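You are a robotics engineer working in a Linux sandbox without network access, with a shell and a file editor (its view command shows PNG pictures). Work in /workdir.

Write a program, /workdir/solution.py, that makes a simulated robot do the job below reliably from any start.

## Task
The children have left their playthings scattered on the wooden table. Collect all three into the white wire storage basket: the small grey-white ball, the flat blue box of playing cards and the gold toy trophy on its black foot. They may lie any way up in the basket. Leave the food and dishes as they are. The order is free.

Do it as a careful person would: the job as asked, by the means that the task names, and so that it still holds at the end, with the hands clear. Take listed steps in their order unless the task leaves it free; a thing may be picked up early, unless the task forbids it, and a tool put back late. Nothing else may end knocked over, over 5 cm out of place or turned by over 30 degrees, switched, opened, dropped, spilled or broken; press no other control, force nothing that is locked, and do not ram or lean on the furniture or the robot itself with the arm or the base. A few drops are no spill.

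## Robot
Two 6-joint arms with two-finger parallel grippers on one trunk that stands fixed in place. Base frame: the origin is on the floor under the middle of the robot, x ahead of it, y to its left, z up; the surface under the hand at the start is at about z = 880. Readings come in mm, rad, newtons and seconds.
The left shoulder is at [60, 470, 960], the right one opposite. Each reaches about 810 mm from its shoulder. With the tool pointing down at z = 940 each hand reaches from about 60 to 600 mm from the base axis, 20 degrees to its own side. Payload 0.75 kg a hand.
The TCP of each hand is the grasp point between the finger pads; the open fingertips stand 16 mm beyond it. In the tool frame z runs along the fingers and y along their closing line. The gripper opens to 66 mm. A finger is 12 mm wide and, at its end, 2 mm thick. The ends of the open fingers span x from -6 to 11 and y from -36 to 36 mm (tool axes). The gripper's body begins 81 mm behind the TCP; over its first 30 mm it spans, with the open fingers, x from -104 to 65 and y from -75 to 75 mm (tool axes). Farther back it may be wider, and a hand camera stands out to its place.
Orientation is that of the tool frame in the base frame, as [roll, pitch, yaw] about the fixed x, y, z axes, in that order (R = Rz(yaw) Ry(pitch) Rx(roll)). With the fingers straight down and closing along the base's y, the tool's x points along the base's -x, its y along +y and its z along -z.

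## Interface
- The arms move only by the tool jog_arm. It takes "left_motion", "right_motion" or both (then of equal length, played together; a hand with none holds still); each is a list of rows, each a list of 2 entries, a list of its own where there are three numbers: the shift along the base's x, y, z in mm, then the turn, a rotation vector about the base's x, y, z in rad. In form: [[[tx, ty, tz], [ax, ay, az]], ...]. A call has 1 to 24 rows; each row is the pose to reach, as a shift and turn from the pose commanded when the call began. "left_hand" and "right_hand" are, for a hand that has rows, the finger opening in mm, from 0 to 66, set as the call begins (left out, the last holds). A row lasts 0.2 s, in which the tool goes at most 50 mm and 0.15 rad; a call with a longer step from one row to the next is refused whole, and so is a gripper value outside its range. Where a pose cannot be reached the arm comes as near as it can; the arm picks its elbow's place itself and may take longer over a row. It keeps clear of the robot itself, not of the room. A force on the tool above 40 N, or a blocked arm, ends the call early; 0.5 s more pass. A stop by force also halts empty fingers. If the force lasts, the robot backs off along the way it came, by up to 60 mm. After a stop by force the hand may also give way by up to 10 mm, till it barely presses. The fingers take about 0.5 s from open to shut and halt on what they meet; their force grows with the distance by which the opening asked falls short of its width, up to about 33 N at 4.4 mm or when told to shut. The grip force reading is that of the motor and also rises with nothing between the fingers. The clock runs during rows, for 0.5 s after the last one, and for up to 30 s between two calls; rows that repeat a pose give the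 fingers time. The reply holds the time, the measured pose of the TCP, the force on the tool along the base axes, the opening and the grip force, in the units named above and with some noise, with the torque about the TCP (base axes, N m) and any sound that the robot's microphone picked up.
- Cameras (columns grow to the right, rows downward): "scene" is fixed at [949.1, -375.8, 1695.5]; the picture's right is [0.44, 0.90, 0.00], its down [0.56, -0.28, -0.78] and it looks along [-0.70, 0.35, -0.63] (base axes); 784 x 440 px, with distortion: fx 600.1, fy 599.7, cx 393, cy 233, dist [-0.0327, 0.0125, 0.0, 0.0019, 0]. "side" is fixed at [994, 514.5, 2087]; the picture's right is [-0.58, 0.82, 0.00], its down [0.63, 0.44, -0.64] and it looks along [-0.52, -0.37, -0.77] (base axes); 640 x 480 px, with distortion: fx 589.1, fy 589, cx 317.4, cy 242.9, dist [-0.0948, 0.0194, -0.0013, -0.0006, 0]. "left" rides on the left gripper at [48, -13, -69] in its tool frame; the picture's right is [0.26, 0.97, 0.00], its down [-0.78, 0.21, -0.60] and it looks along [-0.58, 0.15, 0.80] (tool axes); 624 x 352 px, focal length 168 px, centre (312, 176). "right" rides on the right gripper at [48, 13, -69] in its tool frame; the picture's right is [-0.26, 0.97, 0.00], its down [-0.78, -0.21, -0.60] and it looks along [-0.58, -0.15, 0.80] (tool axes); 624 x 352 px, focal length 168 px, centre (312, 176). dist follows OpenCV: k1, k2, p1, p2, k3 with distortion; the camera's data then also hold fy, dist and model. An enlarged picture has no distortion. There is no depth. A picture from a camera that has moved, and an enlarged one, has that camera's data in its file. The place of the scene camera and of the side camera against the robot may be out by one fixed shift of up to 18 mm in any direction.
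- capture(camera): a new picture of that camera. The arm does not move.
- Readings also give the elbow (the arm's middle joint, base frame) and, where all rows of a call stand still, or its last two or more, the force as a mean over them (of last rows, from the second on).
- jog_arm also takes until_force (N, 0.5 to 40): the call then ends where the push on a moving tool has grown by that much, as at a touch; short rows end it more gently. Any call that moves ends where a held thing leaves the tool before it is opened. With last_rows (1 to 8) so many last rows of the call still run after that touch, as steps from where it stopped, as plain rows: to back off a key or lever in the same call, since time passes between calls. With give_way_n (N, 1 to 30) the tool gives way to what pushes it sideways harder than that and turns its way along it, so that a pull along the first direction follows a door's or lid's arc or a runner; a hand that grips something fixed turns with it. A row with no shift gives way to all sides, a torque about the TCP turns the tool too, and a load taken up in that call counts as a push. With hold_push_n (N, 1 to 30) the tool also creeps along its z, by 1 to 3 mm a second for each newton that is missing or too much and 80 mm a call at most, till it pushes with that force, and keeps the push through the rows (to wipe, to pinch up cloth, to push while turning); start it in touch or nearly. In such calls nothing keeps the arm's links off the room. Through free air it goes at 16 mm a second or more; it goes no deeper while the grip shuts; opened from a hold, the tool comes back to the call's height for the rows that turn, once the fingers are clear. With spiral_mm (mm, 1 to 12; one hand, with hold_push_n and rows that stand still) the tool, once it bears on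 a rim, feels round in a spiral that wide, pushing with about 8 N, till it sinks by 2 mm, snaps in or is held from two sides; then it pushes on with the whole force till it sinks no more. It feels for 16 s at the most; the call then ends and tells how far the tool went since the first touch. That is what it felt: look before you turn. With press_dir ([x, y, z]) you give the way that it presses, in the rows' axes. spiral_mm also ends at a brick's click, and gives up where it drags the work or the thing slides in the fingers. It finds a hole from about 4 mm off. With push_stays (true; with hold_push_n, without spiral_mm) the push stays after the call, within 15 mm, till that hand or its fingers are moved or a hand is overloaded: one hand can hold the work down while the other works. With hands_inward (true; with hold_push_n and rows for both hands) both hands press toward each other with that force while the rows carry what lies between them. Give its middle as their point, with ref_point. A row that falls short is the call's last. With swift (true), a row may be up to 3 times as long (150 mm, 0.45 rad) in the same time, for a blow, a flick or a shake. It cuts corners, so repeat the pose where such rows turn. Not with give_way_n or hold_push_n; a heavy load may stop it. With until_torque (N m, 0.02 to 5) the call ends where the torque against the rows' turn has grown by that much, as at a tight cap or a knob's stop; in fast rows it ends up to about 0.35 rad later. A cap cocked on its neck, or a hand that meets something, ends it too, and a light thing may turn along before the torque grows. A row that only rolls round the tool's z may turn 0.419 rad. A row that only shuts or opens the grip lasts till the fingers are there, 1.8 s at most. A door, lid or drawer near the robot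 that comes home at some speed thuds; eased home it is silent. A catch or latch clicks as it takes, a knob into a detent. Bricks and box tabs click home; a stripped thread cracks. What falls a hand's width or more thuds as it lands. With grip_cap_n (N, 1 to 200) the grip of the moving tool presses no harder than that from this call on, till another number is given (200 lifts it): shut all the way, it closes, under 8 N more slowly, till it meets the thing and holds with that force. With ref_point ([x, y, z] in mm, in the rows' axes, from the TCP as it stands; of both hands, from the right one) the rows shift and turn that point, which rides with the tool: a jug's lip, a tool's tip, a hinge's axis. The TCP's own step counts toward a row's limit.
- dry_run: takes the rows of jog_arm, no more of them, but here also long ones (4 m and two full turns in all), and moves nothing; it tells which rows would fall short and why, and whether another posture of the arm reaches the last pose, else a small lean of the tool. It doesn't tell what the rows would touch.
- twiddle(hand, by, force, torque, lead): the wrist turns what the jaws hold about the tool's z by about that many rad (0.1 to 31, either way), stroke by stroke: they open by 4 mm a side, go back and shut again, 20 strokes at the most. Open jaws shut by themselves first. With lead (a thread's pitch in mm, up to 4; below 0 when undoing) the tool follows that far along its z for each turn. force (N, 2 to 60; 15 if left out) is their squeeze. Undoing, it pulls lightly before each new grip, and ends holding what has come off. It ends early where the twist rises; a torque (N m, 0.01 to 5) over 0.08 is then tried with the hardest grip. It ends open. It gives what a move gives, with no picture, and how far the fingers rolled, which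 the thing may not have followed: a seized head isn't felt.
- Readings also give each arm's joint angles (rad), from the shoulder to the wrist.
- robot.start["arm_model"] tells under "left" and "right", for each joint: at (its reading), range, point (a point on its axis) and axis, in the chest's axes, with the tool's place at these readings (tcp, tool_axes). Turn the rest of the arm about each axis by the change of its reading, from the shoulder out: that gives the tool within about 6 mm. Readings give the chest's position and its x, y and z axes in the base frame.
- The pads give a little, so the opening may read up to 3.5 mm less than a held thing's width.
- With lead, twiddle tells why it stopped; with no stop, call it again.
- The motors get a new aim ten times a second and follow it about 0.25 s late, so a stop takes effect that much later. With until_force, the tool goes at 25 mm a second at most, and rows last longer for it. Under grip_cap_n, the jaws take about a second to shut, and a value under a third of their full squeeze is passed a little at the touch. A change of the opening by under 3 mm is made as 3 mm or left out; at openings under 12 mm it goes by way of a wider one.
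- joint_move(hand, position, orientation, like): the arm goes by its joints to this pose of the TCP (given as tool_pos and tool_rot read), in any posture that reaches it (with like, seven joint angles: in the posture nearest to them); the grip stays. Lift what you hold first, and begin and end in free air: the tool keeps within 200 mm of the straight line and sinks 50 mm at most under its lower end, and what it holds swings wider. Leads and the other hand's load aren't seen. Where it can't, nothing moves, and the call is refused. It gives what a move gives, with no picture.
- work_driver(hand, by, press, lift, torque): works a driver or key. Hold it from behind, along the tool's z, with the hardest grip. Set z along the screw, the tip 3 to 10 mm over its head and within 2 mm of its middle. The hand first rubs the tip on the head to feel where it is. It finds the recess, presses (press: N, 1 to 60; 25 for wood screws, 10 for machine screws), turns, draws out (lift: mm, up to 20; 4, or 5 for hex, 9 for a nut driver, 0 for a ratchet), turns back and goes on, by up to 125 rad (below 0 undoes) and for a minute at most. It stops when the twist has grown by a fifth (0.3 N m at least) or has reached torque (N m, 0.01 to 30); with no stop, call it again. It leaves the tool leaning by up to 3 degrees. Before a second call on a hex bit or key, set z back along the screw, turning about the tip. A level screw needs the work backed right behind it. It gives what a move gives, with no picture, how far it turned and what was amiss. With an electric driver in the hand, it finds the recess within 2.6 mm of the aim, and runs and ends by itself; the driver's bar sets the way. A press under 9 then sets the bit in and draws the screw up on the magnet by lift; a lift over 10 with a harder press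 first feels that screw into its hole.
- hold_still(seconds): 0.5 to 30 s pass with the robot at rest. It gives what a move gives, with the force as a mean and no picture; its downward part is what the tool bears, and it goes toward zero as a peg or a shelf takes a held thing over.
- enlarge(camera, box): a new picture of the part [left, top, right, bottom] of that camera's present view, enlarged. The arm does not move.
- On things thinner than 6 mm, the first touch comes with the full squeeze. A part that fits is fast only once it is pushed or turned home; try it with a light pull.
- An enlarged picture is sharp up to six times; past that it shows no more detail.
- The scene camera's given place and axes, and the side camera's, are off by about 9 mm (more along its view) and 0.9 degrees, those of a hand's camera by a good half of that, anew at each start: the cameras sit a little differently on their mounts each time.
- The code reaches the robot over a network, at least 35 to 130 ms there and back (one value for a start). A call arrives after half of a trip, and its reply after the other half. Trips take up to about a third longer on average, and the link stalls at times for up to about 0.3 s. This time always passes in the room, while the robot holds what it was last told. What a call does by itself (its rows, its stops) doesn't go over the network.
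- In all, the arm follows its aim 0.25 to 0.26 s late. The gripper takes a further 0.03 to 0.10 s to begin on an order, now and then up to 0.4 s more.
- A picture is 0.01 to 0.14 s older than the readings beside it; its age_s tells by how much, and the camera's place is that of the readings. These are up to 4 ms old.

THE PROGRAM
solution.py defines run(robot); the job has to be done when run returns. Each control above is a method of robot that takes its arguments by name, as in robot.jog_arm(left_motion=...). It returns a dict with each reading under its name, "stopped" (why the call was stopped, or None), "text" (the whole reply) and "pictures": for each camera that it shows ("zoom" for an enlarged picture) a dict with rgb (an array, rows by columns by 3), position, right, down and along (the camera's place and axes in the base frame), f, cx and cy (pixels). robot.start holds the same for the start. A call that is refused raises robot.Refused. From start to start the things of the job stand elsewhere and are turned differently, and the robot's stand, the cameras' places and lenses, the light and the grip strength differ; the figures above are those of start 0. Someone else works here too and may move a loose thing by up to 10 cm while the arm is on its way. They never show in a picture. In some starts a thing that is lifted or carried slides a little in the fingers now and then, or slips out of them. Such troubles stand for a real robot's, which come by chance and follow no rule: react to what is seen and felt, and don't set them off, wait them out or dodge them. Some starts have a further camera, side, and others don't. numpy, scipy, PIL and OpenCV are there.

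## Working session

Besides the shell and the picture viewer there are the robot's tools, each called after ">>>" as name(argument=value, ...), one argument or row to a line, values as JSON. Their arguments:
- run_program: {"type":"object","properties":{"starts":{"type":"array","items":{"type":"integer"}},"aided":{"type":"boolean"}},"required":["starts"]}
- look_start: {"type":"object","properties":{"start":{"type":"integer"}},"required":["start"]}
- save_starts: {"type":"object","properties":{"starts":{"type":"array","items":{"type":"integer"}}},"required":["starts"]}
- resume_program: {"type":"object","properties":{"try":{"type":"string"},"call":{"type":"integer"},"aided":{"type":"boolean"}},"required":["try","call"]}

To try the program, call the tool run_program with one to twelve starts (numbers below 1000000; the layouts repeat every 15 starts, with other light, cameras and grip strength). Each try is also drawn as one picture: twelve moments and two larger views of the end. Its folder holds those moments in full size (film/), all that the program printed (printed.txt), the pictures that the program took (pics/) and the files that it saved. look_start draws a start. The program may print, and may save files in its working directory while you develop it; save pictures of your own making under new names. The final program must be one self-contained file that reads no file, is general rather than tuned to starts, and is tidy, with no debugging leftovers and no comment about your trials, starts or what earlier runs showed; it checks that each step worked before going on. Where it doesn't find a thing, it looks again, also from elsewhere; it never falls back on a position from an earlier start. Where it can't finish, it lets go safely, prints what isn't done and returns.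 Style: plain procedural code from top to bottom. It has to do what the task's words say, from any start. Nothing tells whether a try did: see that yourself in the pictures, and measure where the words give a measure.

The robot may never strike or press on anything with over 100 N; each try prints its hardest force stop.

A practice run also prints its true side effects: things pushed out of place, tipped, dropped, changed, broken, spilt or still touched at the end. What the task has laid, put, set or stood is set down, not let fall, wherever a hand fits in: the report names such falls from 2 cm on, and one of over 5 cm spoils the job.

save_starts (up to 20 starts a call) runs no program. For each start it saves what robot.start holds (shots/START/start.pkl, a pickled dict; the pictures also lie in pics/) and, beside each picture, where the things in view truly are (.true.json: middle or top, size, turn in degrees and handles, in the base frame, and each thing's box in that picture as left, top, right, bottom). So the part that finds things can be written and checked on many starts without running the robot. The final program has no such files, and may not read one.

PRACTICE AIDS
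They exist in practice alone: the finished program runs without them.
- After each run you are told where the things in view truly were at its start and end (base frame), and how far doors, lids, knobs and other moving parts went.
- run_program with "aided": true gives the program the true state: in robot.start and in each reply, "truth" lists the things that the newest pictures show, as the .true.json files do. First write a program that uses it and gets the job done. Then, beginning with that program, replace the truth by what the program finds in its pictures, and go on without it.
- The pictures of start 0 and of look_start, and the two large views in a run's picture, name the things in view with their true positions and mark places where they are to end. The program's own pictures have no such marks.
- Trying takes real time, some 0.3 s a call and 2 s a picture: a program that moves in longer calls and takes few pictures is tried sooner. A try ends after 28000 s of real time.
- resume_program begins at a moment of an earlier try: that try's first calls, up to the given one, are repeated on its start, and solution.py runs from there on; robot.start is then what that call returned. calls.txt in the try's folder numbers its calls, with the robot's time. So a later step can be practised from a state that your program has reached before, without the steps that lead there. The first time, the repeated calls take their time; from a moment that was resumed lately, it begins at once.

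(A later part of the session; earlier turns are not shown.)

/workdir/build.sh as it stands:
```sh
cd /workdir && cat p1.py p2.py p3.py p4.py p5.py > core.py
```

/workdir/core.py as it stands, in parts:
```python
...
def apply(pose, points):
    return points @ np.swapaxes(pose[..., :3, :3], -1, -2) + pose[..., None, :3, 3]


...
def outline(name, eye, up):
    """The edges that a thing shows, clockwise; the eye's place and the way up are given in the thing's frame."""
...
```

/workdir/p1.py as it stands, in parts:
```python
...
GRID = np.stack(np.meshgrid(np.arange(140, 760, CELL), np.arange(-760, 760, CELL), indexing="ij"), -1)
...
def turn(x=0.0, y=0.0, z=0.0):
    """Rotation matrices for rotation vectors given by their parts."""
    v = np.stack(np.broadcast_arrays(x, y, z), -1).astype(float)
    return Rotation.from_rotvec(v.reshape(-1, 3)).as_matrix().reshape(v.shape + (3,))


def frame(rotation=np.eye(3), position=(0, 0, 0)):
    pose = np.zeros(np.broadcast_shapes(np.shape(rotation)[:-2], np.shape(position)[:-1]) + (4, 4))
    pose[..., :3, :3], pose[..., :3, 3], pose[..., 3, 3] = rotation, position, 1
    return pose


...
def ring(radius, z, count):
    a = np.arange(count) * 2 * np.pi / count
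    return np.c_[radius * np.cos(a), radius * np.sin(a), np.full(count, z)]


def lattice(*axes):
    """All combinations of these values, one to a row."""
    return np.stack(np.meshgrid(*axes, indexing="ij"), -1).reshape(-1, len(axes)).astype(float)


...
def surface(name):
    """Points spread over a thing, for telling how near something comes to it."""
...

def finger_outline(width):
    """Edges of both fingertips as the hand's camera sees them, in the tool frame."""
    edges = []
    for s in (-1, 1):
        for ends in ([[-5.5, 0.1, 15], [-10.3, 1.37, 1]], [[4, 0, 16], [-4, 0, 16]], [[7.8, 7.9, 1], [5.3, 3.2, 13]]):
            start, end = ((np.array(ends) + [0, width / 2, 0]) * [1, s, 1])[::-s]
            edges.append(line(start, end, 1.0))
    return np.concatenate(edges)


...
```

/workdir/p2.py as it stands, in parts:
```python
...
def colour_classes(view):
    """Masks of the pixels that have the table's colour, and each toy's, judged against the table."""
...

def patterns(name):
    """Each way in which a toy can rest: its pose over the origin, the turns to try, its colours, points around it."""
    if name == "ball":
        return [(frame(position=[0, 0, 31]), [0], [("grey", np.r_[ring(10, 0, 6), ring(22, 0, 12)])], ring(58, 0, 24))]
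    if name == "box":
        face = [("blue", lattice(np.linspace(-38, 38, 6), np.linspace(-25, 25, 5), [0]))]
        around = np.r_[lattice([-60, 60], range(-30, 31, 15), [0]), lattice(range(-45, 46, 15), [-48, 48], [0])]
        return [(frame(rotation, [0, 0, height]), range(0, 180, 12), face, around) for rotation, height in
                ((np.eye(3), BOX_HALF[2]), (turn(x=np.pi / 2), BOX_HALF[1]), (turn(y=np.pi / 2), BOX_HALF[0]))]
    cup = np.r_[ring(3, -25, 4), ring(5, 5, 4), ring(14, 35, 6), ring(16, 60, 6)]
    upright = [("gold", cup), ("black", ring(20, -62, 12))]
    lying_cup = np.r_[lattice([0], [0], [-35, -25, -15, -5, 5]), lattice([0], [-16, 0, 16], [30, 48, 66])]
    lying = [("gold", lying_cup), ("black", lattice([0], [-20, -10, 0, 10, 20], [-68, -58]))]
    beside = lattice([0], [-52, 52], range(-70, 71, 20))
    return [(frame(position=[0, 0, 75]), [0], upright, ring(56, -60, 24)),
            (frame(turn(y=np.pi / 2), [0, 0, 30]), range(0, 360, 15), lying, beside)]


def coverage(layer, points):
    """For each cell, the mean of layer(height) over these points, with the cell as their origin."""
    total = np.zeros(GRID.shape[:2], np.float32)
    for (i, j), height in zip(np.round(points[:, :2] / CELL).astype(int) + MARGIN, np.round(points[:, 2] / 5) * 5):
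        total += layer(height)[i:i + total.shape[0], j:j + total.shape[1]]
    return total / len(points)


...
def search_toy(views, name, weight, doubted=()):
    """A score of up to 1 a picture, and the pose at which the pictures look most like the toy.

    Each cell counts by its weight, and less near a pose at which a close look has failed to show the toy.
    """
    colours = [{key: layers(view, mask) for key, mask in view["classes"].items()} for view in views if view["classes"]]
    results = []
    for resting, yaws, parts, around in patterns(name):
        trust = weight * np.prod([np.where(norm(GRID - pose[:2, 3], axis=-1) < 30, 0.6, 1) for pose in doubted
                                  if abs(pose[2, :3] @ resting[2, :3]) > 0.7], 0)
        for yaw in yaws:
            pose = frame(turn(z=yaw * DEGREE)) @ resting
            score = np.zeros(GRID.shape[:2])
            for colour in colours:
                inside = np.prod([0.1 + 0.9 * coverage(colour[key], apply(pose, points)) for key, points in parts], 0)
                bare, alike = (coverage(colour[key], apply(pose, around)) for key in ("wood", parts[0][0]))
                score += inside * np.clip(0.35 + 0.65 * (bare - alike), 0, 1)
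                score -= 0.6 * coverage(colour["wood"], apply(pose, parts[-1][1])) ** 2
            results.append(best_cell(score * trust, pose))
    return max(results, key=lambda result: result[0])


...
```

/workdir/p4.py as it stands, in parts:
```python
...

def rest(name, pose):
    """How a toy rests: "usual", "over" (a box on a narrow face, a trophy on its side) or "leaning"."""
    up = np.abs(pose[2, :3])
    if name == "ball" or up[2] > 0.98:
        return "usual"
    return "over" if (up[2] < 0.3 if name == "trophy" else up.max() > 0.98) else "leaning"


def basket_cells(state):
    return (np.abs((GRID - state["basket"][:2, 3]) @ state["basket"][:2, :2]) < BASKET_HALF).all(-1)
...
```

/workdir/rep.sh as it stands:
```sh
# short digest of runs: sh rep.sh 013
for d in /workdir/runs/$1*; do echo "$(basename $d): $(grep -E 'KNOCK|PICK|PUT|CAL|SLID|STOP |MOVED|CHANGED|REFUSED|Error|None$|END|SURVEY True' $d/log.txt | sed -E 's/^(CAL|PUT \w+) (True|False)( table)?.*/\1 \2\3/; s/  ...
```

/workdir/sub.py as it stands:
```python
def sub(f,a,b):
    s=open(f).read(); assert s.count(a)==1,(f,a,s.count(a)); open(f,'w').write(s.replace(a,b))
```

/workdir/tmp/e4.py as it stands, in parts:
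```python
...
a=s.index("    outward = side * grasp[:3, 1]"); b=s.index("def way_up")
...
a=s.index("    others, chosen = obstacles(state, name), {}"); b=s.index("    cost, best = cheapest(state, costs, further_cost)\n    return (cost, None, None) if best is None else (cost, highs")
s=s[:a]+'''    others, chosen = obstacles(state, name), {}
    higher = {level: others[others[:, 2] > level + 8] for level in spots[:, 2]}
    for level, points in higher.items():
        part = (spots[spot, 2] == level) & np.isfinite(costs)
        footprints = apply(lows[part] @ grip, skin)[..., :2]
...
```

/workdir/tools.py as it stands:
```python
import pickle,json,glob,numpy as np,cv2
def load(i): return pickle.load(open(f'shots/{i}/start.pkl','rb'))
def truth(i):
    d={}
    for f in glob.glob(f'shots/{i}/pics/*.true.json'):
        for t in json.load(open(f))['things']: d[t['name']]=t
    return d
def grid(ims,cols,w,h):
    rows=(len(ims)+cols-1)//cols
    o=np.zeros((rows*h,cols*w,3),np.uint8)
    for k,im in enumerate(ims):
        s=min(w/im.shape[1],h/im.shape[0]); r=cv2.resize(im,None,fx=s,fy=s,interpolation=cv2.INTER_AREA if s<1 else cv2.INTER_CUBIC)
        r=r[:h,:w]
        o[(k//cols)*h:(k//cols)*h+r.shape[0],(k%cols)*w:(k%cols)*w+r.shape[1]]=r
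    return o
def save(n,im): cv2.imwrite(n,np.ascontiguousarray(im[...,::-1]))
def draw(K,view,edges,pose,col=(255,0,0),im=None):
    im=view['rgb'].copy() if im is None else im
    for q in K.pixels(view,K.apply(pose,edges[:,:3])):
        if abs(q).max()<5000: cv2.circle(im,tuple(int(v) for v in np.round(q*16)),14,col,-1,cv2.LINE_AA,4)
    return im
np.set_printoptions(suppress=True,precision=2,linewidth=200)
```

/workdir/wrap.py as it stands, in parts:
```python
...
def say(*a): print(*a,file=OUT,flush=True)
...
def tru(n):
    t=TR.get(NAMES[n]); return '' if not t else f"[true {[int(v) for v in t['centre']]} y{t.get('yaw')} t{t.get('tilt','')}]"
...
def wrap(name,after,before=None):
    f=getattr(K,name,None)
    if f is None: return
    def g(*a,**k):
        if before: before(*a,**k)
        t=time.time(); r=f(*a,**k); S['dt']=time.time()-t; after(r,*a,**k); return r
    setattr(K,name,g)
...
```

View /workdir/runs/031_start219063/film.png

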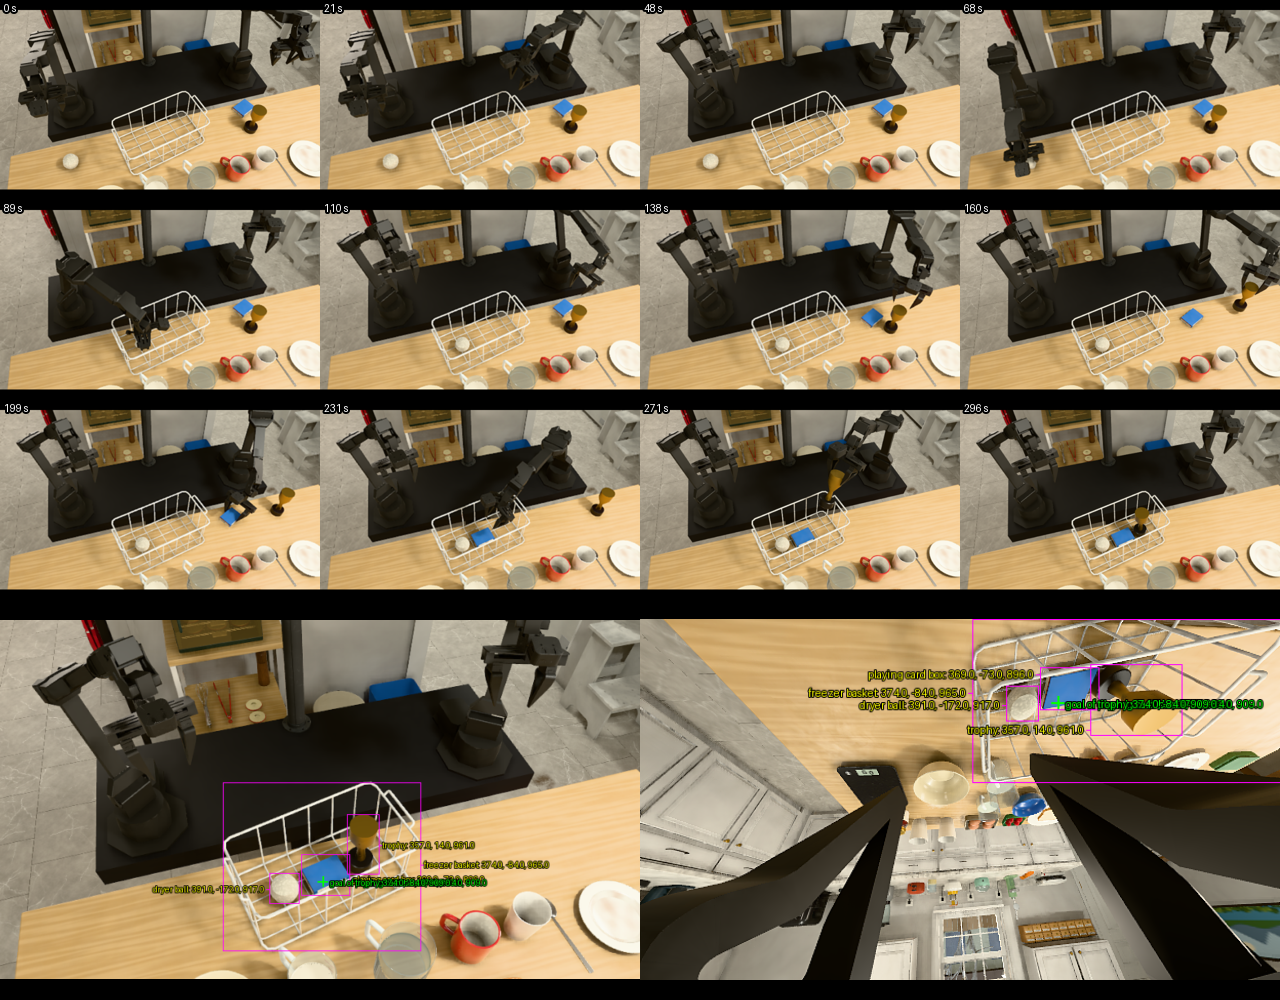

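```bash
cd /workdir && for d in 011_start13 013_start1 020_start123 022_start1006 023_start120 026_start1023; do echo "== $d"; grep -B2 -A2 -i 'left the tool' runs/$d/log.txt | cut -c1-200; tail -1 runs/$d/printed.txt; done; cat exp1.py
```

```text
== 011_start13
PICK box True
  #30 l mv (369,467,924 y30 t20) e[-0.8 -0.7 -0.9] F[  2.   1. -10.] w63.2 
   STOP 32 stopped in row 3 (left hand): the held thing left the tool; the commanded pose is now the measured one
  #32 l mv (411,71,1088 y-90 t20) e[-16.3 158.8  -1.2] F[-2.  2. -3.] w0.0 STOPPED
PUT box False
== 013_start1
  #84 l fingers 0 -> 63.2 grip 22.0
PICK box True
   STOP 85 stopped in row 6 (left hand): the held thing left the tool; the commanded pose is now the measured one
  #85 l mv (439,184,923 y-32 t0 u-1.00) e[-1.7 -0.2  0.8] F[10. -8.  3.] w0.0 STOPPED [true [436, 186, 890] y58.0 t0]
  #86 l fingers 66 -> 65.9 grip 0.1
All three toys are in the basket.
== 020_start123
   MOVED 55 trophy [429.0, 339.0, 1139.0] [398.0, 634.0, 1108.0]
   MOVED 56 trophy [398.0, 634.0, 1108.0] [370.0, 582.0, 910.0]
   STOP 56 stopped in row 13 (left hand): the held thing left the tool; the commanded pose is now the measured one
  #56 l mv (393,603,1001 y69 t43 u-0.73) e[-2.4 -0.8 -2.8] F[-2.  1. -2.] w0.0 STOPPED 
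  #57 l fingers 66 -> 65.9 grip 0.2
All three toys are in the basket.
== 022_start1006
PICK trophy True
  #158 l mv (368,561,1037 y15 t30 u-0.86) e[-1.6  0.4 -1.5] F[  1.   0. -13.] w56.3  [true [367, 560, 978] y22.0 t0]
   STOP 159 stopped in row 8 (left hand): the held thing left the tool; the commanded pose is now the measured one
  #159 l mv (351,557,1202 y15 t30 u-0.86) e[  1.7   0.1 -60.7] F[ 0. -2. -1.] w0.0 STOPPED [true [364, 560, 955] y23.0 t0]
  #160 l fingers 66 -> 65.8 grip 0.0
All three toys are in the basket.
== 023_start120
  #34 l fingers 0 -> 56.5 grip 32.3
PICK trophy True
   STOP 35 stopped in row 6 (left hand): the held thing left the tool; the commanded pose is now the measured one
  #35 l mv (485,330,1202 y-15 t20 u-0.94) e[   0.5    1.5 -110.7] F[ 7. -2.  7.] w0.0 STOPPED 
  #38 l mv (378,625,1006 y-95 t-14 u-0.97) e[-0.1  0.4  2. ] F[2. 1. 6.] w0.0  
Not done: not seen in the basket: box
== 026_start1023
PICK trophy True
  #37 l mv (436,337,1037 y-15 t20 u-0.94) e[ 0.6  1.9 -5.1] F[  3.   1. -12.] w56.2  [true [429, 343, 975] y45.0 t1]
   STOP 38 stopped in row 5 (left hand): the held thing left the tool; the commanded pose is now the measured one
  #38 l mv (436,337,1202 y-15 t20 u-0.94) e[  -0.7   -0.2 -108.7] F[ 2. -0.  2.] w0.0 STOPPED [true [436, 336, 955] y49.0 t0]
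  #39 l fingers 66 -> 65.5 grip 0.0
"""dev: fixed-camera measure comparison; knock the trophy over; stand the box; then run the normal loop"""
import sys; sys.path.insert(0,'/workdir')
import wrap, numpy as np
from wrap import K,say,desc,tru
from numpy.linalg import inv,norm
def exp(robot):
    s=K.new_state(robot); K.calibrate(s); K.survey(s,False); rng=np.random.default_rng(int(abs(s['basket'][1,3])*100)); h='left'
    K.confirm(s,'trophy'); _,g,side=K.plan_grasp(s,h,'trophy',K.table_spots)
    if K.pick(s,h,'trophy',g,side):
        T=K.tool_now(s,h); th=s['toys']['trophy']; K.move(s,h,K.way_up('trophy',th,T))
        for _ in range(300):
            sp=K.table_spots(s,h,'trophy',th)[0][rng.integers(12)]
            P=K.frame(K.turn(z=rng.uniform(0,6.3))@K.turn(y=rng.choice([-.6,.6]))@K.turn(z=-K.heading(T))@th[:3,:3],sp); P=K.raised(P,2-(K.surface('trophy')@P[2,:3]).min())
            low=P@inv(s[h]['grip']); tip=P[:2,3]+K.unit(P[:2,2])*130
            if np.isfinite(K.strain(h,K.raised(low,[0,170]))).all() and 340<tip[0]<520 and low[2,2]<-.6: break
        K.move(s,h,[K.raised(low,170),low],14); K.set_fingers(s,h,66); K.move(s,h,[K.backed_off(low,60)],20); K.go_home(s,h); robot.hold_still(seconds=3); K.look(s,h); say('KNOCKED',tru('trophy'),wrap.S['p'].n)
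    K.new_state=lambda r:s; K.calibrate=lambda s:True; s['measured']={}; K.TOYS=('trophy','box','ball')[::-1]
    K.run(robot)
def go(robot): wrap.go(robot,exp)
```

```bash
cd /workdir && cat > exp2.py <<'E'
"""dev: emulate slip-outs at a random point of each toy's first carry"""
import sys; sys.path.insert(0,'/workdir')
import wrap, numpy as np
from wrap import K,say,tru,S
def exp(robot):
    rng=np.random.default_rng(int(robot.start['pictures']['scene']['rgb'].sum())%100000)
    budget={n:rng.uniform(90,520) for n in K.TOYS}; budget['trophy']=rng.uniform(90,600)
    class R:
        start=robot.start; Refused=robot.Refused
        def __getattr__(s,k): return getattr(robot,k)
        def jog_arm(s,**a):
            n=S.get('held'); key=[k for k in a if k.endswith('motion')][0]; h=key[:-7]
            if n in budget and h+'_hand' in a: budget[n]=60
            if n in budget and h+'_hand' not in a:
                p=np.array([[0,0,0]]+[r[0] for r in a[key]]); d=np.cumsum(np.linalg.norm(np.diff(p,axis=0),axis=1))
                if d[-1]>budget[n]:
                    k=int((d<budget[n]).sum())+1; del budget[n]
                    robot.jog_arm(**{key:a[key][:k]}); z=[[[0,0,0],[0,0,0]]]*3
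                    r=robot.jog_arm(**{key:z,h+'_hand':66}); r=robot.jog_arm(**{key:z,h+'_hand':0}); robot.hold_still(seconds=2)
                    for c in ('scene','side'): robot.capture(camera=c)
                    say('KNOCK',n,'from',np.round(r[h+'_tool_pos']).astype(int).tolist(),tru(n))
                    return dict(r,stopped='the held thing left the tool')
                budget[n]-=d[-1]
            return robot.jog_arm(**a)
    K.run(R())
def go(robot): wrap.go(robot,exp)
E
cat > solution.py <<'E'
import sys; sys.path.insert(0,'/workdir')
import exp2
def run(robot): exp2.go(robot)
E
cp solution.py tmp/sol_exp2.py
```

```text
(no output)
```

>>> run_program(
  starts=[400,401,402,403,404,405],
  aided=true,
)

```text
start 400: the program ran to its end; ended at 439 s after 260 calls; force stops 0; side effects: none; picture: runs/032_start400/film.png
truly, at the start (base frame, mm): dryer ball middle [339.0, -446.0, 911.0], turned 5.0 degrees; freezer basket middle [374.0, -62.0, 965.0], turned -1.0 degrees; playing card box middle [317.0, 359.0, 890.0], turned 13.0 degrees; trophy middle [492.0, 271.0, 955.0], turned 74.0 degrees; coffee cup middle [600.0, 290.0, 928.0], turned 90.0 degrees; mixing bowl middle [630.0, -350.0, 918.0], turned 90.0 degrees; kitchen scale tare button middle [604.0, -625.0, 899.0], slid to -0.0 (shut 0.0, open 2.0); table spoon middle [640.0, 380.0, 882.0], turned 95.0 degrees; used plate middle [640.0, 510.0, 891.0], turned 90.0 degrees
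truly, at the end (base frame, mm): dryer ball middle [374.0, -153.0, 917.0], turned 177.0 degrees; freezer basket middle [374.0, -62.0, 965.0], turned -1.0 degrees; playing card box middle [371.0, -48.0, 896.0], turned 0.0 degrees; trophy middle [371.0, 35.0, 916.0], turned -92.0 degrees; coffee cup middle [600.0, 290.0, 928.0], turned 90.0 degrees
truly, parts that move: kitchen scale tare button slides from 0 (shut) to 2 (open) mm: -0 at the start, -0 to -0 on the way, -0 at the end; spray bottle trigger turns from 0 (shut) to 20 (open) degrees: -0 at the start, -0 to -0 on the way, -0 at the end
All three toys are in the basket.

start 401: the program ran to its end; ended at 298 s after 186 calls; force stops 0; side effects: red mug was pushed out of place; picture: runs/032_start401/film.png
truly, at the start (base frame, mm): dryer ball middle [327.0, -314.0, 911.0], turned -107.0 degrees; freezer basket middle [405.0, 0.0, 965.0], turned -180.0 degrees; playing card box middle [363.0, 377.0, 890.0], turned -106.0 degrees; trophy middle [469.0, 366.0, 955.0], turned 60.0 degrees; coffee cup middle [600.0, 340.0, 928.0], turned 90.0 degrees; kitchen scale tare button middle [604.0, -575.0, 899.0], slid to -0.0 (shut 0.0, open 2.0); table spoon middle [640.0, 430.0, 882.0], turned 95.0 degrees; used plate middle [640.0, 560.0, 891.0], turned 90.0 degrees; mixing bowl middle [630.0, -300.0, 918.0], turned 90.0 degrees
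truly, at the end (base frame, mm): dryer ball middle [404.0, -55.0, 917.0], turned -168.0 degrees; freezer basket middle [405.0, 1.0, 965.0], turned 180.0 degrees; playing card box middle [402.0, 107.0, 896.0], turned -174.0 degrees; trophy middle [405.0, 75.0, 927.0], turned 138.0 degrees
truly, parts that move: kitchen scale tare button slides from 0 (shut) to 2 (open) mm: -0 at the start, -0 to -0 on the way, -0 at the end
All three toys are in the basket.

start 402: the program ran to its end; ended at 795 s after 528 calls; force stops 1, the hardest at 49 N; side effects: dryer ball on the floor; picture: runs/032_start402/film.png
truly, at the start (base frame, mm): dryer ball middle [436.0, -297.0, 911.0], turned -100.0 degrees; freezer basket middle [455.0, 0.0, 965.0], turned -180.0 degrees; playing card box middle [388.0, 433.0, 890.0], turned 17.0 degrees; trophy middle [380.0, 317.0, 955.0], turned -172.0 degrees; coffee cup middle [650.0, 340.0, 928.0], turned 90.0 degrees
truly, at the end (base frame, mm): freezer basket middle [455.0, 0.0, 965.0], turned -180.0 degrees; playing card box middle [471.0, -19.0, 896.0], turned 16.0 degrees; trophy middle [434.0, 46.0, 928.0], turned 49.0 degrees
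truly, parts that move: kitchen scale tare button slides from 0 (shut) to 2 (open) mm: -0 at the start, -0 to -0 on the way, -0 at the end; spray bottle trigger turns from 0 (shut) to 20 (open) degrees: -0 at the start, -0 to -0 on the way, -0 at the end; mill crank turns from 0 (shut) to 360 (open) degrees: -0 at the start, -0 to -0 on the way, -0 at the end
Not done: not seen in the basket: ball

start 403: the program ran to its end; ended at 358 s after 219 calls; force stops 0; side effects: none; picture: runs/032_start403/film.png
truly, at the start (base frame, mm): dryer ball middle [438.0, -217.0, 911.0], turned 42.0 degrees; freezer basket middle [405.0, 50.0, 965.0], turned -180.0 degrees; playing card box middle [367.0, 473.0, 890.0], turned 121.0 degrees; trophy middle [495.0, 314.0, 955.0], turned -172.0 degrees; red mug middle [598.0, 263.0, 926.0], turned -90.0 degrees
truly, at the end (base frame, mm): dryer ball middle [400.0, -30.0, 917.0], turned 67.0 degrees; freezer basket middle [405.0, 50.0, 965.0], turned -180.0 degrees; playing card box middle [401.0, 71.0, 896.0], turned 0.0 degrees; trophy middle [403.0, 173.0, 961.0], turned 143.0 degrees
truly, parts that move: kitchen scale tare button slides from 0 (shut) to 2 (open) mm: -0 at the start, -0 to -0 on the way, -0 at the end
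All three toys are in the basket.

start 404: the program ran to its end; ended at 714 s after 469 calls; force stops 0; side effects: none; picture: runs/032_start404/film.png
truly, at the start (base frame, mm): dryer ball middle [421.0, -368.0, 911.0], turned -109.0 degrees; freezer basket middle [370.0, 67.0, 965.0], turned 170.0 degrees; playing card box middle [346.0, 368.0, 890.0], turned 104.0 degrees; trophy middle [486.0, 478.0, 955.0], turned 91.0 degrees; coffee cup middle [600.0, 390.0, 928.0], turned 90.0 degrees; kitchen scale tare button middle [604.0, -525.0, 899.0], slid to -0.0 (shut 0.0, open 2.0); table spoon middle [640.0, 480.0, 882.0], turned 95.0 degrees; red mug middle [598.0, 263.0, 926.0], turned -90.0 degrees
truly, at the end (base frame, mm): dryer ball middle [360.0, 7.0, 916.0], turned -158.0 degrees; freezer basket middle [370.0, 67.0, 965.0], turned 170.0 degrees; playing card box middle [335.0, 148.0, 896.0], turned -111.0 degrees; trophy middle [524.0, 318.0, 952.0], turned 67.0 degrees
truly, parts that move: kitchen scale tare button slides from 0 (shut) to 2 (open) mm: -0 at the start, -0 to -0 on the way, -0 at the end; spray bottle trigger turns from 0 (shut) to 20 (open) degrees: -0 at the start, -0 to -0 on the way, -0 at the end
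Not done: not seen in the basket: trophy

start 405: the program ran to its end; ended at 473 s after 294 calls; force stops 0; side effects: none; picture: runs/032_start405/film.png
truly, at the start (base frame, mm): dryer ball middle [342.0, -303.0, 911.0], turned 163.0 degrees; freezer basket middle [378.0, 46.0, 965.0], turned 6.0 degrees; playing card box middle [376.0, 403.0, 890.0], turned -6.0 degrees; trophy middle [481.0, 332.0, 955.0], turned -136.0 degrees; coffee cup middle [600.0, 390.0, 928.0], turned 90.0 degrees; kitchen scale tare button middle [604.0, -525.0, 899.0], slid to -0.0 (shut 0.0, open 2.0); table spoon middle [640.0, 480.0, 882.0], turned 95.0 degrees; red mug middle [598.0, 263.0, 926.0], turned -90.0 degrees
truly, at the end (base frame, mm): dryer ball middle [386.0, -28.0, 916.0], turned 141.0 degrees; freezer basket middle [378.0, 46.0, 965.0], turned 6.0 degrees; playing card box middle [359.0, 64.0, 896.0], turned 6.0 degrees; trophy middle [366.0, 160.0, 961.0], turned -161.0 degrees
truly, parts that move: kitchen scale tare button slides from 0 (shut) to 2 (open) mm: -0 at the start, -0 to -0 on the way, -0 at the end
All three toys are in the basket.
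```

```bash
cd /workdir && sh rep.sh 032 | sed -E 's/; the commanded[^;]*//g; s/\(the readings[^)]*\)//g; s/(CONFIRM \w+ None;SURVEY;)+/[lost]/g' | cut -c1-1500
```

```text
032_start400: CAL;PICK ball;KNOCK ball from [355, -338, 1105] [true [352, -339, 911] y32 t0];PUT ball False;PICK ball;PUT ball;PICK box;KNOCK box from [359, 146, 1116] [true [359, 183, 890] y0 t180];PUT box False;MOVED 121 playing card box [359, 183, 890] [368, 182, 900];PICK box False;PICK box False;PICK trophy;KNOCK trophy from [412, 409, 1201] [true [386, 514, 910] y-166 t90];PUT trophy False table;PICK box;PUT box;PICK trophy;PUT trophy;END maxF 32; All three toys are in the basket.
032_start401: CAL;PICK ball;KNOCK ball from [355, -244, 1098] [true [319, -214, 911] y-143 t74];PUT ball False;PICK ball;PUT ball;PICK box;KNOCK box from [393, 179, 1115] [true [403, 102, 896] y-173 t180];PUT box False;PICK trophy;MOVED 134 coffee cup [600, 340, 928] [603, 357, 928];MOVED 134 red mug [598, 213, 926] [608, 217, 926];KNOCK trophy from [431, 288, 1206] [true [525, 309, 910] y-101 t90];PUT trophy False;MOVED 154 slice of bread [751, 240, 887] [941, 230, 892];MOVED 155 slice of bread [941, 230, 892] [751, 240, 887];MOVED 155 slice of bread [751, 240, 887] [941, 230, 892];PICK trophy;MOVED 156 coffee cup [603, 357, 928] [603, 360, 928];MOVED 156 slice of bread [941, 230, 892] [751, 240, 887];MOVED 156 slice of bread [751, 240, 887] [941, 230, 892];MOVED 157 slice of bread [941, 230, 892] [751, 240, 887];PUT trophy;END maxF 28; All three toys are in the basket.
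032_start402: CAL;PICK ball;KNOCK ball from [449, -198, 1101] [true [137, -242, 30] y143 t147];PUT ball False;[lost]PICK box;KNOCK box from [413, 247, 1123] [true [347, 239, 890] y6 t0];PUT box False;PICK trophy;KNOCK trophy from [419, 490, 1204] [true [509, 553, 910] y126 t90];PUT trophy False table;STOP 246 stopped in row 21 (left hand): the force on the tool passed its limit at 49 N ;PICK box False;PICK box;PUT box;PICK trophy;SLID trophy (464,99,1157 y10 t83 u0.11) [true [448, 92, 1154] y122 t82];SLID trophy (467,80,985 y-0 t77 u-0.22) [true [442, 75, 985] y74 t97];SLID trophy (463,22,984 y-56 t84 u0.11) [true [443, 45, 980] y55 t80];PUT trophy;[lost]END maxF 35; Not done: not seen in the basket: ball
032_start403: CAL;PICK ball;KNOCK ball from [416, -230, 1017] [true [413, -233, 911] y42 t0];PUT ball False;PICK ball;PUT ball;PICK box;KNOCK box from [393, 247, 1108] [true [392, 383, 890] y-38 t180];PUT box False;PICK box;PUT box;PICK trophy;KNOCK trophy from [480, 343, 1140] [true [482, 341, 955] y-172 t0];PUT trophy False;PICK trophy;PUT trophy;END maxF 28; All three toys are in the basket.
032_start404: CAL;PICK ball;KNOCK ball from [371, -137, 1105] [true [382, -224, 910] y77 t147];PUT ball False;PICK ball;PUT ball;MOVED 90 playing card box [346, 368, 890] [402, 310, 890];PICK box False;MOVED 107 playing card box [402, 310, 890] [349, 361, 890];MOVED 108 playing card box [349, 361, 890] [322, 388, 890];SLIDE box [true [319, 390, 890] y101 t0];PICK box;KNOCK box from [357, 223, 1107] [true [335, 148, 896] y-111 t180];PUT box False;PICK trophy;MOVED 167 red mug [598, 263, 926] [600, 262, 926];KNOCK trophy from [466, 360, 1206] [true [524, 318, 952] y67 t46];PUT trophy False;[lost]END maxF 28; Not done: not seen in the basket: trophy
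032_start405: CAL;PICK ball;KNOCK ball from [352, -243, 1102] [true [389, -171, 910] y139 t147];PUT ball False;PICK ball;PUT ball;MOVED 93 playing card box [376, 403, 890] [394, 468, 890];PICK box False;PICK box;KNOCK box from [385, 476, 1075] [true [387, 477, 890] y-7 t0];PUT box False;PICK box False;PICK box;PUT box;PICK trophy False;PICK trophy False;PICK trophy False;PICK trophy;KNOCK trophy from [367, 167, 1099] [true [366, 160, 961] y-161 t0];PUT trophy False;END maxF 37; All three toys are in the basket.
```

```bash
cd /workdir && grep -A60 'PUT box True' runs/032_start405/log.txt | grep -v search | cut -c1-190 | head -50; echo; grep -A45 'KNOCK box' runs/032_start400/log.txt | grep -v 'search [bt][ar]' | cut -c1-190
```

```text
PUT box True baske (360,63,895 y96 t-0 u1.00) [true [359, 64, 896] y6.0 t0]
  #182 l mv (280,335,1235 y-17 t19 u-0.95) e[ 8.5 -3.5  4.4] F[ 8. -6. 11.] w65.9  
SURVEY False
  #188 fit trophy q0.91 seen1.00 d[-0.2 -0.7 -0.   4.   5.8  2.4] (484,330,957 y-0 t-1 u1.00) [true [481, 332, 955] y-136.0 t0]
CONFIRM trophy left
 plan_grasp left trophy [] cost 7 (484,330,1014 y180 t-20 u-0.94) 1 2.9s
  #191 fit trophy q0.88 seen1.00 d[-0.   0.  -0.   0.3  0.2  0. ] (484,330,957 y-0 t-1 u1.00) [true [481, 332, 955] y-136.0 t0]
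  #192 l mv (476,330,1071 y-180 t-20 u-0.94) e[-0.7 -0.4  7.5] F[13. -6.  7.] w65.9  
  #193 fit trophy q0.92 seen1.00 d[-0.   0.  -0.   0.4  0.3 -0.5] (485,330,957 y-0 t-1 u1.00) [true [481, 332, 955] y-136.0 t0]
  #194 l mv (476,330,1070 y-180 t-20 u-0.94) e[0.8 2.7 4.3] F[11. -6.  7.] w65.9  
  #195 fit trophy q1.00 seen1.00 d[ 0.   0.  -0.  -0.  -0.  -0.2] (485,330,957 y-0 t-1 u1.00) [true [481, 332, 955] y-136.0 t0]
  #196 l mv (476,330,1070 y-180 t-20 u-0.94) e[1.5 8.3 0.8] F[ 1. -2.  6.] w65.9  
  #197 l mv (476,330,1070 y-180 t-20 u-0.94) e[2.3 8.6 0.3] F[-5.  2. -1.] w65.9  
  #198 l mv (476,330,1070 y-180 t-20 u-0.94) e[ 0.2  8.5 -1.2] F[-7.  2. -3.] w65.9  
  #199 l mv (485,330,1014 y-180 t-20 u-0.94) e[ 4.9  0.1 32.7] F[12. -8. 34.] w65.9  
  #200 l mv (490,330,1071 y-178 t-25 u-0.91) e[-0.5  8.5 -4.5] F[-3.  1. -8.] w65.9  
  #201 l mv (446,330,1118 y180 t-20 u-0.94) e[ 4.2  1.1 -3.9] F[ 0.  0. -8.] w65.9  
PICK trophy False
  #203 l mv (280,335,1235 y-17 t19 u-0.95) e[ 6.6 -5.9 -0. ] F[ 1.  0. -7.] w65.9  
SURVEY False
  #209 fit trophy q0.94 seen1.00 d[-0.4 -0.5 -0.   8.7 -2.3  2.3] (485,330,957 y-0 t-1 u1.00) [true [481, 332, 955] y-136.0 t0]
CONFIRM trophy left
 plan_grasp left trophy [] cost 8 (485,330,1014 y135 t-20 u-0.94) 1 2.0s
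  #211 l mv (458,356,1118 y135 t-20 u-0.94) e[-1.4  0.8  9.2] F[13. -2.  8.] w65.9  
  #212 fit trophy q1.00 seen1.00 d[ 0.  -0.   0.   0.1  0.   0.3] (485,330,958 y-0 t-1 u1.00) [true [481, 332, 955] y-136.0 t0]
  #213 l mv (479,336,1073 y135 t-20 u-0.94) e[-1.9  2.7 19.2] F[ 6. -1.  8.] w65.9  
  #214 fit trophy q1.00 seen1.00 d[-0.   0.  -0.   0.1  0.  -0.4] (485,330,957 y-0 t-1 u1.00) [true [481, 332, 955] y-136.0 t0]
  #215 l mv (479,336,1073 y135 t-20 u-0.94) e[-1.9  2.7 18.5] F[ 3. -1.  6.] w65.9  
  #216 fit trophy q1.00 seen1.00 d[ 0.   0.  -0.   0.1 -0.1 -0.2] (485,330,957 y-0 t-1 u1.00) [true [481, 332, 955] y-136.0 t0]
  #217 l mv (479,336,1072 y135 t-20 u-0.94) e[-2.4  1.6 14.7] F[2. 0. 6.] w65.9  
  #218 fit trophy q1.00 seen1.00 d[-0.   0.  -0.   0.1  0.1 -0.1] (485,330,957 y-0 t-1 u1.00) [true [481, 332, 955] y-136.0 t0]
  #219 l mv (458,356,1118 y135 t-20 u-0.94) e[  1.7  -0.3 -17.7] F[ 1. -1. -8.] w65.9  
PICK trophy False
  #221 l mv (280,335,1235 y-17 t19 u-0.95) e[ 8.1 -5.2 -9. ] F[ 2. -0. -7.] w65.9  
SURVEY False
  #227 fit trophy q0.91 seen1.00 d[ 0.4 -0.2  0.  -1.  -0.2  1. ] (484,329,958 y-0 t-1 u1.00) [true [481, 332, 955] y-136.0 t0]
CONFIRM trophy left
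 plan_grasp left trophy [] cost 9 (484,329,1015 y135 t-20 u-0.94) 1 1.7s
  #230 fit trophy q1.00 seen1.00 d[-0.   0.  -0.   0.7  0.4 -0.1] (485,330,958 y-0 t-1 u1.00) [true [481, 332, 955] y-136.0 t0]
  #231 l mv (479,336,1069 y135 t-20 u-0.94) e[-4.3 -2.4  8.4] F[ 9. -2.  7.] w65.9  
  #232 fit trophy q0.96 seen1.00 d[-0.  -0.  -0.   0.1  0.2 -0.9] (485,330,957 y-0 t-1 u1.00) [true [481, 332, 955] y-136.0 t0]
  #233 l mv (479,336,1068 y135 t-20 u-0.94) e[-2.5 -0.8  6. ] F[ 5. -2.  6.] w65.9  
  #234 fit trophy q1.00 seen1.00 d[ 0.   0.  -0.   0.3 -0.2 -0.1] (485,330,957 y-0 t-1 u1.00) [true [481, 332, 955] y-136.0 t0]
  #235 l mv (479,336,1068 y135 t-20 u-0.94) e[-1.6  1.2  5.3] F[ 2. -1.  5.] w65.9  
  #236 fit trophy q1.00 seen1.00 d[-0.  -0.  -0.  -0.3  0.3  0.2] (485,330,957 y-0 t-1 u1.00) [true [481, 332, 955] y-136.0 t0]
  #240 l mv (485,330,1012 y135 t-20 u-0.94) e[-1.2  1.5  7.1] F[2. 0. 6.] w65.9  
  #241 l mv (484,332,1044 y135 t-21 u-0.94) e[ -0.    5.5 -12.9] F[-3.  1. -8.] w65.9  
  #242 l mv (458,356,1118 y135 t-20 u-0.94) e[ 3.5 -3.6 -7.5] F[ 1. -1. -8.] w65.9  
PICK trophy False
  #244 l mv (280,335,1235 y-17 t19 u-0.95) e[ 7.1 -3.9 -3.7] F[ 1. -0. -9.] w65.9  

KNOCK box from [359, 146, 1116] [true [359, 183, 890] y0.0 t180]
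  #105 l mv (380,55,1111 y-91 t30 u-0.86) e[-19.2  90.7  -0.2] F[-5.  7. -4.] w0.0 STOPPED [true [359, 183, 890] y0.0 t180]
  #106 l fingers 66 -> 65.6 grip 0.2
PUT box False baske (313,357,888 y103 t0 u1.00) [true [359, 183, 890] y0.0 t180]
SURVEY False
 search box 2.45 (364,184,890 y96 t-0 u1.00) [true [359, 183, 890] y0.0 t180]
  #113 fit box q1.00 seen1.00 d[ 0.1  0.1 -6.2 -1.3 -2.3 -2.8] (363,182,887 y90 t-0 u1.00) [true [359, 183, 890] y0.0 t180]
CONFIRM box left
 plan_grasp left box [] cost 11 (363,189,896 y-90 t40 u-0.77) -1 2.6s
  #115 fit box q1.00 seen1.00 d[-0.4 -0.   0.2 -0.  -0.5  0.7] (363,181,888 y90 t0 u1.00) [true [359, 183, 890] y0.0 t180]
  #116 l mv (356,189,930 y-90 t40 u-0.75) e[-0.6 -1.5 -0.6] F[3. 1. 7.] w65.6  
  #117 fit box q1.00 seen1.00 d[ 0.  -0.1  0.1  0.2  2.1  0.5] (363,183,888 y90 t0 u1.00) [true [359, 183, 890] y0.0 t180]
   MOVED 121 playing card box [359.0, 183.0, 890.0] [368.0, 182.0, 900.0]
  #122 l mv (371,191,895 y-90 t40 u-0.76) e[ 1.  -0.5 17.6] F[-16.  10.  23.] w66.0  
  #123 l mv (372,191,938 y-90 t42 u-0.75) e[-3.2  2.7 -4.9] F[-2.  0. -9.] w65.6  
  #124 l mv (363,260,980 y-90 t40 u-0.77) e[1.2 1.2 0.8] F[ -1.  -2. -10.] w65.6  
PICK box False
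SURVEY False
 search box 2.46 (372,188,890 y84 t-0 u1.00) [true [367, 181, 890] y-1.0 t180]
  #131 fit box q1.00 seen1.00 d[ 0.2  0.2  5.1 -1.8 -8.6 -2.9] (370,179,887 y89 t-0 u1.00) [true [367, 181, 890] y-1.0 t180]
CONFIRM box left
 plan_grasp left box [] cost 33 (370,187,896 y-91 t40 u-0.77) -1 3.2s
  #133 fit box q1.00 seen1.00 d[-0.5 -0.1  0.3  0.5  0.1  1.3] (371,180,888 y89 t0 u1.00) [true [367, 181, 890] y-1.0 t180]
  #134 l mv (364,187,933 y-91 t40 u-0.75) e[ 0.8 -1.   0. ] F[3. 0. 7.] w65.6  
  #135 fit box q1.00 seen1.00 d[ 0.  -0.1 -0.  -0.3  2.  -0.1] (370,182,888 y89 t0 u1.00) [true [367, 181, 890] y-1.0 t180]
  #140 l mv (379,189,897 y-91 t40 u-0.76) e[ 0.8 -2.  16.5] F[-14.   8.  21.] w65.6  
  #141 l mv (379,187,939 y-91 t42 u-0.75) e[-2.2  2.6 -3.9] F[-2.  0. -9.] w65.6  
  #142 l mv (372,257,980 y-91 t40 u-0.77) e[0.6 0.6 0.5] F[ -2.  -1. -10.] w65.6  
PICK box False
SURVEY False
 search box 2.60 (380,184,890 y84 t-0 u1.00) [true [376, 179, 890] y-2.0 t180]
  #150 fit box q1.00 seen1.00 d[ 0.2  0.3  4.   0.3 -6.  -2.5] (380,178,888 y88 t-0 u1.00) [true [376, 179, 890] y-2.0 t180]
CONFIRM box left
 plan_grasp left box [] cost inf None None 0.1s
 plan_grasp left box ['ball'] cost inf None None 0.1s
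 plan_grasp left box ['trophy'] cost 12 (381,186,896 y-92 t40 u-0.77) -1 2.9s
  #153 fit trophy q0.95 seen1.00 d[-0.6 -0.6 -0.  12.2  1.   1.4] (496,269,956 y-0 t-1 u1.00) [true [492, 271, 955] y74.0 t0]
CONFIRM trophy left
 plan_grasp left trophy [] cost 4 (496,269,1013 y-0 t30 u-0.87) 1 0.4s
  #155 fit trophy q0.83 seen1.00 d[ 0.4 -0.2  0.   0.5  0.9 -1.2] (497,270,955 y-0 t-1 u1.00) [true [492, 271, 955] y74.0 t0]
```

```bash
cd /workdir && grep -A200 'KNOCK trophy' runs/032_start404/log.txt | grep -E 'search trophy|fit trophy' | cut -c1-150 | head -14; python3 - <<'E'
import sys; sys.path.insert(0,'/workdir')
import pickle, numpy as np, cv2
from tools import grid,save
L=pickle.load(open('runs/032_start404/log.pkl','rb'))
F=[e for e in L if e[0]=='fit' and e[1]=='trophy']
import core as K
from tools import draw
ims=[]
for e in F:
    _,name,view,pose,pivot,spread,r,TR=e
    if TR['trophy']['tilt']>40 and len(ims)<6:
        P=r[0]; eye=K.apply(np.linalg.inv(P),view['pose'][None,:3,3])[0]
        ims.append(draw(K,view,K.outline(name,eye,P[2,:3]),P))
save('tmp/show.png',grid(ims,3,416,235))
E
```

```text
 search trophy 1.14 (520,288,910 y-60 t90 u0.00) [true [524, 318, 952] y67.0 t46]
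  #179 fit trophy q0.59 seen0.91 d[ -0.2  -0.1  -2.2 -17.8   7.1  -1.9] (502,295,908 y-62 t90 u0.00) [true [524, 318, 952] y67.0 t46]
  #180 fit trophy q0.44 seen1.00 d[-0.  -0.  -4.8 -0.3  2.4  0.2] (520,290,910 y-65 t90 u0.00) [true [524, 318, 952] y67.0 t46]
  #181 fit trophy q0.44 seen1.00 d[-0.  -0.   0.1 -2.2 10.7 -1. ] (518,299,909 y-60 t90 u0.00) [true [524, 318, 952] y67.0 t46]
  #182 fit trophy q0.64 seen1.00 d[-16.8  -5.6  22.6  27.8  -1.5  -3.4] (548,287,907 y-38 t72 u0.28) [true [524, 318, 952] y67.0 t46]
  #183 fit trophy q0.47 seen1.00 d[ 26.9  11.6  12.6 -19.8  -4.5  -8.1] (500,283,902 y-49 t61 u-0.48) [true [524, 318, 952] y67.0 t46]
  #184 fit trophy q0.61 seen1.00 d[13.6  8.8 -5.4 -2.9  5.6 -9.6] (517,294,900 y-65 t74 u-0.28) [true [524, 318, 952] y67.0 t46]
 search trophy 1.84 (496,336,955 y-0 t-0 u1.00) [true [524, 318, 952] y67.0 t46]
  #205 fit trophy q0.59 seen0.91 d[  0.7   0.2  -0.  -15.4  -7.9   0.4] (481,328,955 y-0 t0 u1.00) [true [524, 318, 952] y67.0 t46]
  #206 fit trophy q0.18 seen1.00 d[  0.3   0.1   0.   -1.8 -17.7  -0.8] (494,318,954 y-0 t0 u1.00) [true [524, 318, 952] y67.0 t46]
  #207 fit trophy q0.35 seen1.00 d[ 0.6  0.1  0.  -7.9 -2.4  0.9] (488,334,956 y-0 t0 u1.00) [true [524, 318, 952] y67.0 t46]
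  #208 fit trophy q0.53 seen1.00 d[ 22.   14.4   0.   13.1 -15.8   5. ] (509,320,960 y-3 t14 u0.90) [true [524, 318, 952] y67.0 t46]
  #209 fit trophy q0.47 seen1.00 d[ 25.5  28.3   0.   11.2  -5.8 -19.2] (507,330,936 y-7 t27 u0.79) [true [524, 318, 952] y67.0 t46]
  #210 fit trophy q0.42 seen1.00 d[ 1.8  3.8 -0.  -0.8  0.1  9.1] (495,336,964 y-0 t4 u1.00) [true [524, 318, 952] y67.0 t46]
```

View /workdir/tmp/show.png

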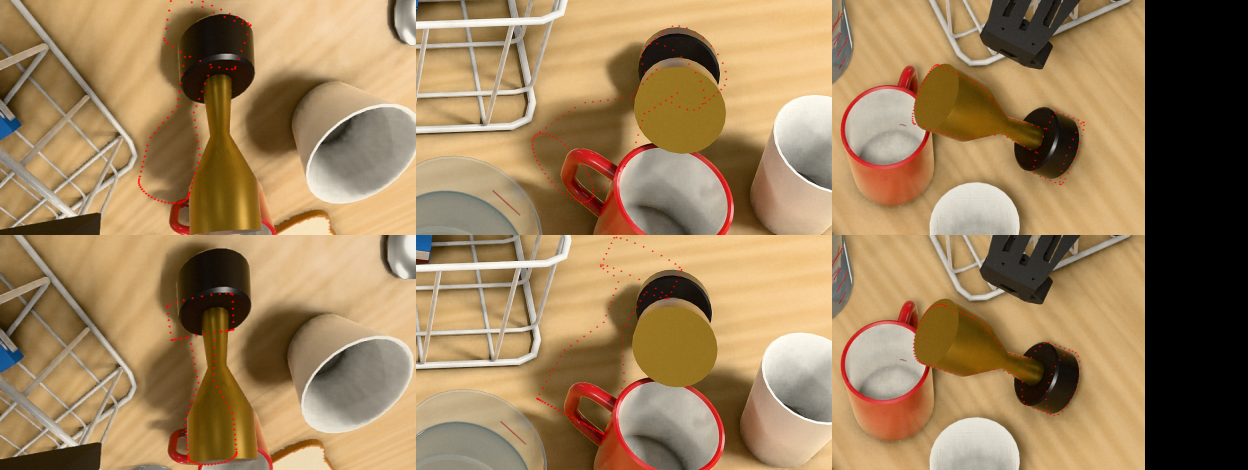

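```bash
cd /workdir && python3 - <<'E'
from sub import sub
s=open('p2.py').read()
a=s.index('def patterns(name):'); b=s.index('def coverage(')
s=s[:a]+'''def patterns(name):
    """Each way in which a toy can rest or lean: its axes, the turns to try, its colours, and points around it."""
    if name == "ball":
        return [(np.eye(3), [0], [("grey", np.r_[ring(10, 0, 6), ring(22, 0, 12)])], ring(58, 0, 24))]
    if name == "box":
        face = [("blue", lattice(np.linspace(-38, 38, 6), np.linspace(-25, 25, 5), [0]))]
        around = np.r_[lattice([-60, 60], range(-30, 31, 15), [0]), lattice(range(-45, 46, 15), [-48, 48], [0])]
        on_a_face = [(axes, range(0, 180, 12)) for axes in (np.eye(3), turn(x=np.pi / 2), turn(y=np.pi / 2))]
        leaning = [(axes, range(0, 360, 24)) for axes in (turn(x=np.pi / 4), turn(y=np.pi / 4))]
        return [(axes, yaws, face, around) for axes, yaws in on_a_face + leaning]
    cup = np.r_[ring(3, -25, 4), ring(5, 5, 4), ring(14, 35, 6), ring(16, 60, 6)]
    upright = [("gold", cup), ("black", ring(20, -62, 12))]
    lying_cup = np.r_[lattice([0], [0], [-35, -25, -15, -5, 5]), lattice([0], [-16, 0, 16], [30, 48, 66])]
    lying = [("gold", lying_cup), ("black", lattice([0], [-20, -10, 0, 10, 20], [-68, -58]))]
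    beside = lattice([0], [-52, 52], range(-70, 71, 20))
    fallen = [(turn(y=tilt), range(0, 360, 15), lying, beside) for tilt in (np.pi / 2, np.pi / 4)]
    return [(np.eye(3), [0], upright, ring(56, -60, 24))] + fallen


'''+s[b:]
open('p2.py','w').write(s)
sub('p2.py','''    Each cell counts by its weight, and less near a pose at which a close look has failed to show the toy.
''','''    Each cell counts by its weight, and less near a pose at which a close look has failed to show the toy.
    A leaning pose counts less as well.
''')
sub('p2.py','''    for resting, yaws, parts, around in patterns(name):
        trust = weight * np.prod([np.where(norm(GRID - pose[:2, 3], axis=-1) < 30, 0.6, 1) for pose in doubted
                                  if abs(pose[2, :3] @ resting[2, :3]) > 0.7], 0)
''','''    for axes, yaws, parts, around in patterns(name):
        resting = frame(axes, [0, 0, -(surface(name) @ axes[2]).min()])
        trust = weight * (0.65 if rest(name, resting) == "leaning" else 1)
        for pose in doubted:
            if abs(pose[2, :3] @ axes[2]) > 0.9:
                trust = trust * np.where(norm(GRID - pose[:2, 3], axis=-1) < 30, 0.6, 1)
''')
r='''def rest(name, pose):
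    """How a toy rests: "usual", "over" (a box on a narrow face, a trophy on its side) or "leaning"."""
    up = np.abs(pose[2, :3])
    if name == "ball" or up[2] > 0.98:
        return "usual"
    return "over" if (up[2] < 0.3 if name == "trophy" else up.max() > 0.98) else "leaning"


'''
sub('p4.py',r,'')
sub('p1.py','def finger_outline(width):',r+'def finger_outline(width):')
E
sh build.sh; cat > tmp/t8.py <<'E'
import sys,pickle,glob,time; sys.path.insert(0,'/workdir')
import numpy as np, core as K
from multiprocessing import Pool
N={'box':'playing card box','trophy':'trophy','ball':'dryer ball'}
def job(f):
    L=pickle.load(open(f,'rb')); out=[]; n=0; dt=0
    for i,e in enumerate(L):
        if e[0]!='search': continue
        views=e[1]
        for v in views: v['classes']=K.colour_classes(v)
        for name in ('box','trophy'):
            t=e[2].get(N[name])
            if not t or t['centre'][2]>990: continue
            w=(np.linalg.norm(K.GRID-t['centre'][:2],axis=-1)<90)*1.
            t0=time.time(); s,P=K.search_toy(views,name,w); dt=max(dt,time.time()-t0); n+=1
            lean=K.rest(name,P)=='leaning'; tl=t.get('tilt',0)%90
            if lean or 15<tl<75: out.append(f"{f[5:17]} {i} {name} {s:.2f} {K.rest(name,P)} {P[:3,3].round()} ax{P[:3,2].round(1)} true {t['centre']} t{t.get('tilt')}")
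    return out[:4],n,dt
if __name__=='__main__':
    with Pool(2) as p: R=p.map(job,sorted(sum([glob.glob(f'runs/{a}*/log.pkl') for a in sys.argv[1:]],[])))
    for o,n,dt in R: print('\n'.join(o),end='\n' if o else '')
    print(sum(r[1] for r in R),max(r[2] for r in R))
E
python3 tmp/t8.py 032 028 027
```

```text
028_start337 28 box 0.86 over [412.  12. 925.] ax[1. 0. 0.] true [407.0, 1.0, 944.0] t17
028_start339 25 trophy 0.20 leaning [428. 480. 954.] ax[-0.4 -0.6  0.7] true [487.0, 458.0, 955.0] t0
032_start400 70 trophy 0.83 over [396.  72. 910.] ax[-1.  -0.3  0. ] true [368.0, 28.0, 954.0] t125
032_start404 48 trophy 1.35 leaning [520. 324. 954.] ax[ 0.6 -0.4  0.7] true [524.0, 318.0, 952.0] t46
032_start404 55 trophy 2.39 leaning [520. 324. 954.] ax[ 0.6 -0.4  0.7] true [524.0, 318.0, 952.0] t46
032_start404 62 trophy 2.03 leaning [520. 324. 954.] ax[ 0.6 -0.4  0.7] true [524.0, 318.0, 952.0] t46
032_start404 69 trophy 2.41 leaning [528. 316. 954.] ax[ 0.6 -0.4  0.7] true [524.0, 318.0, 952.0] t46
407 3.4989724159240723
```

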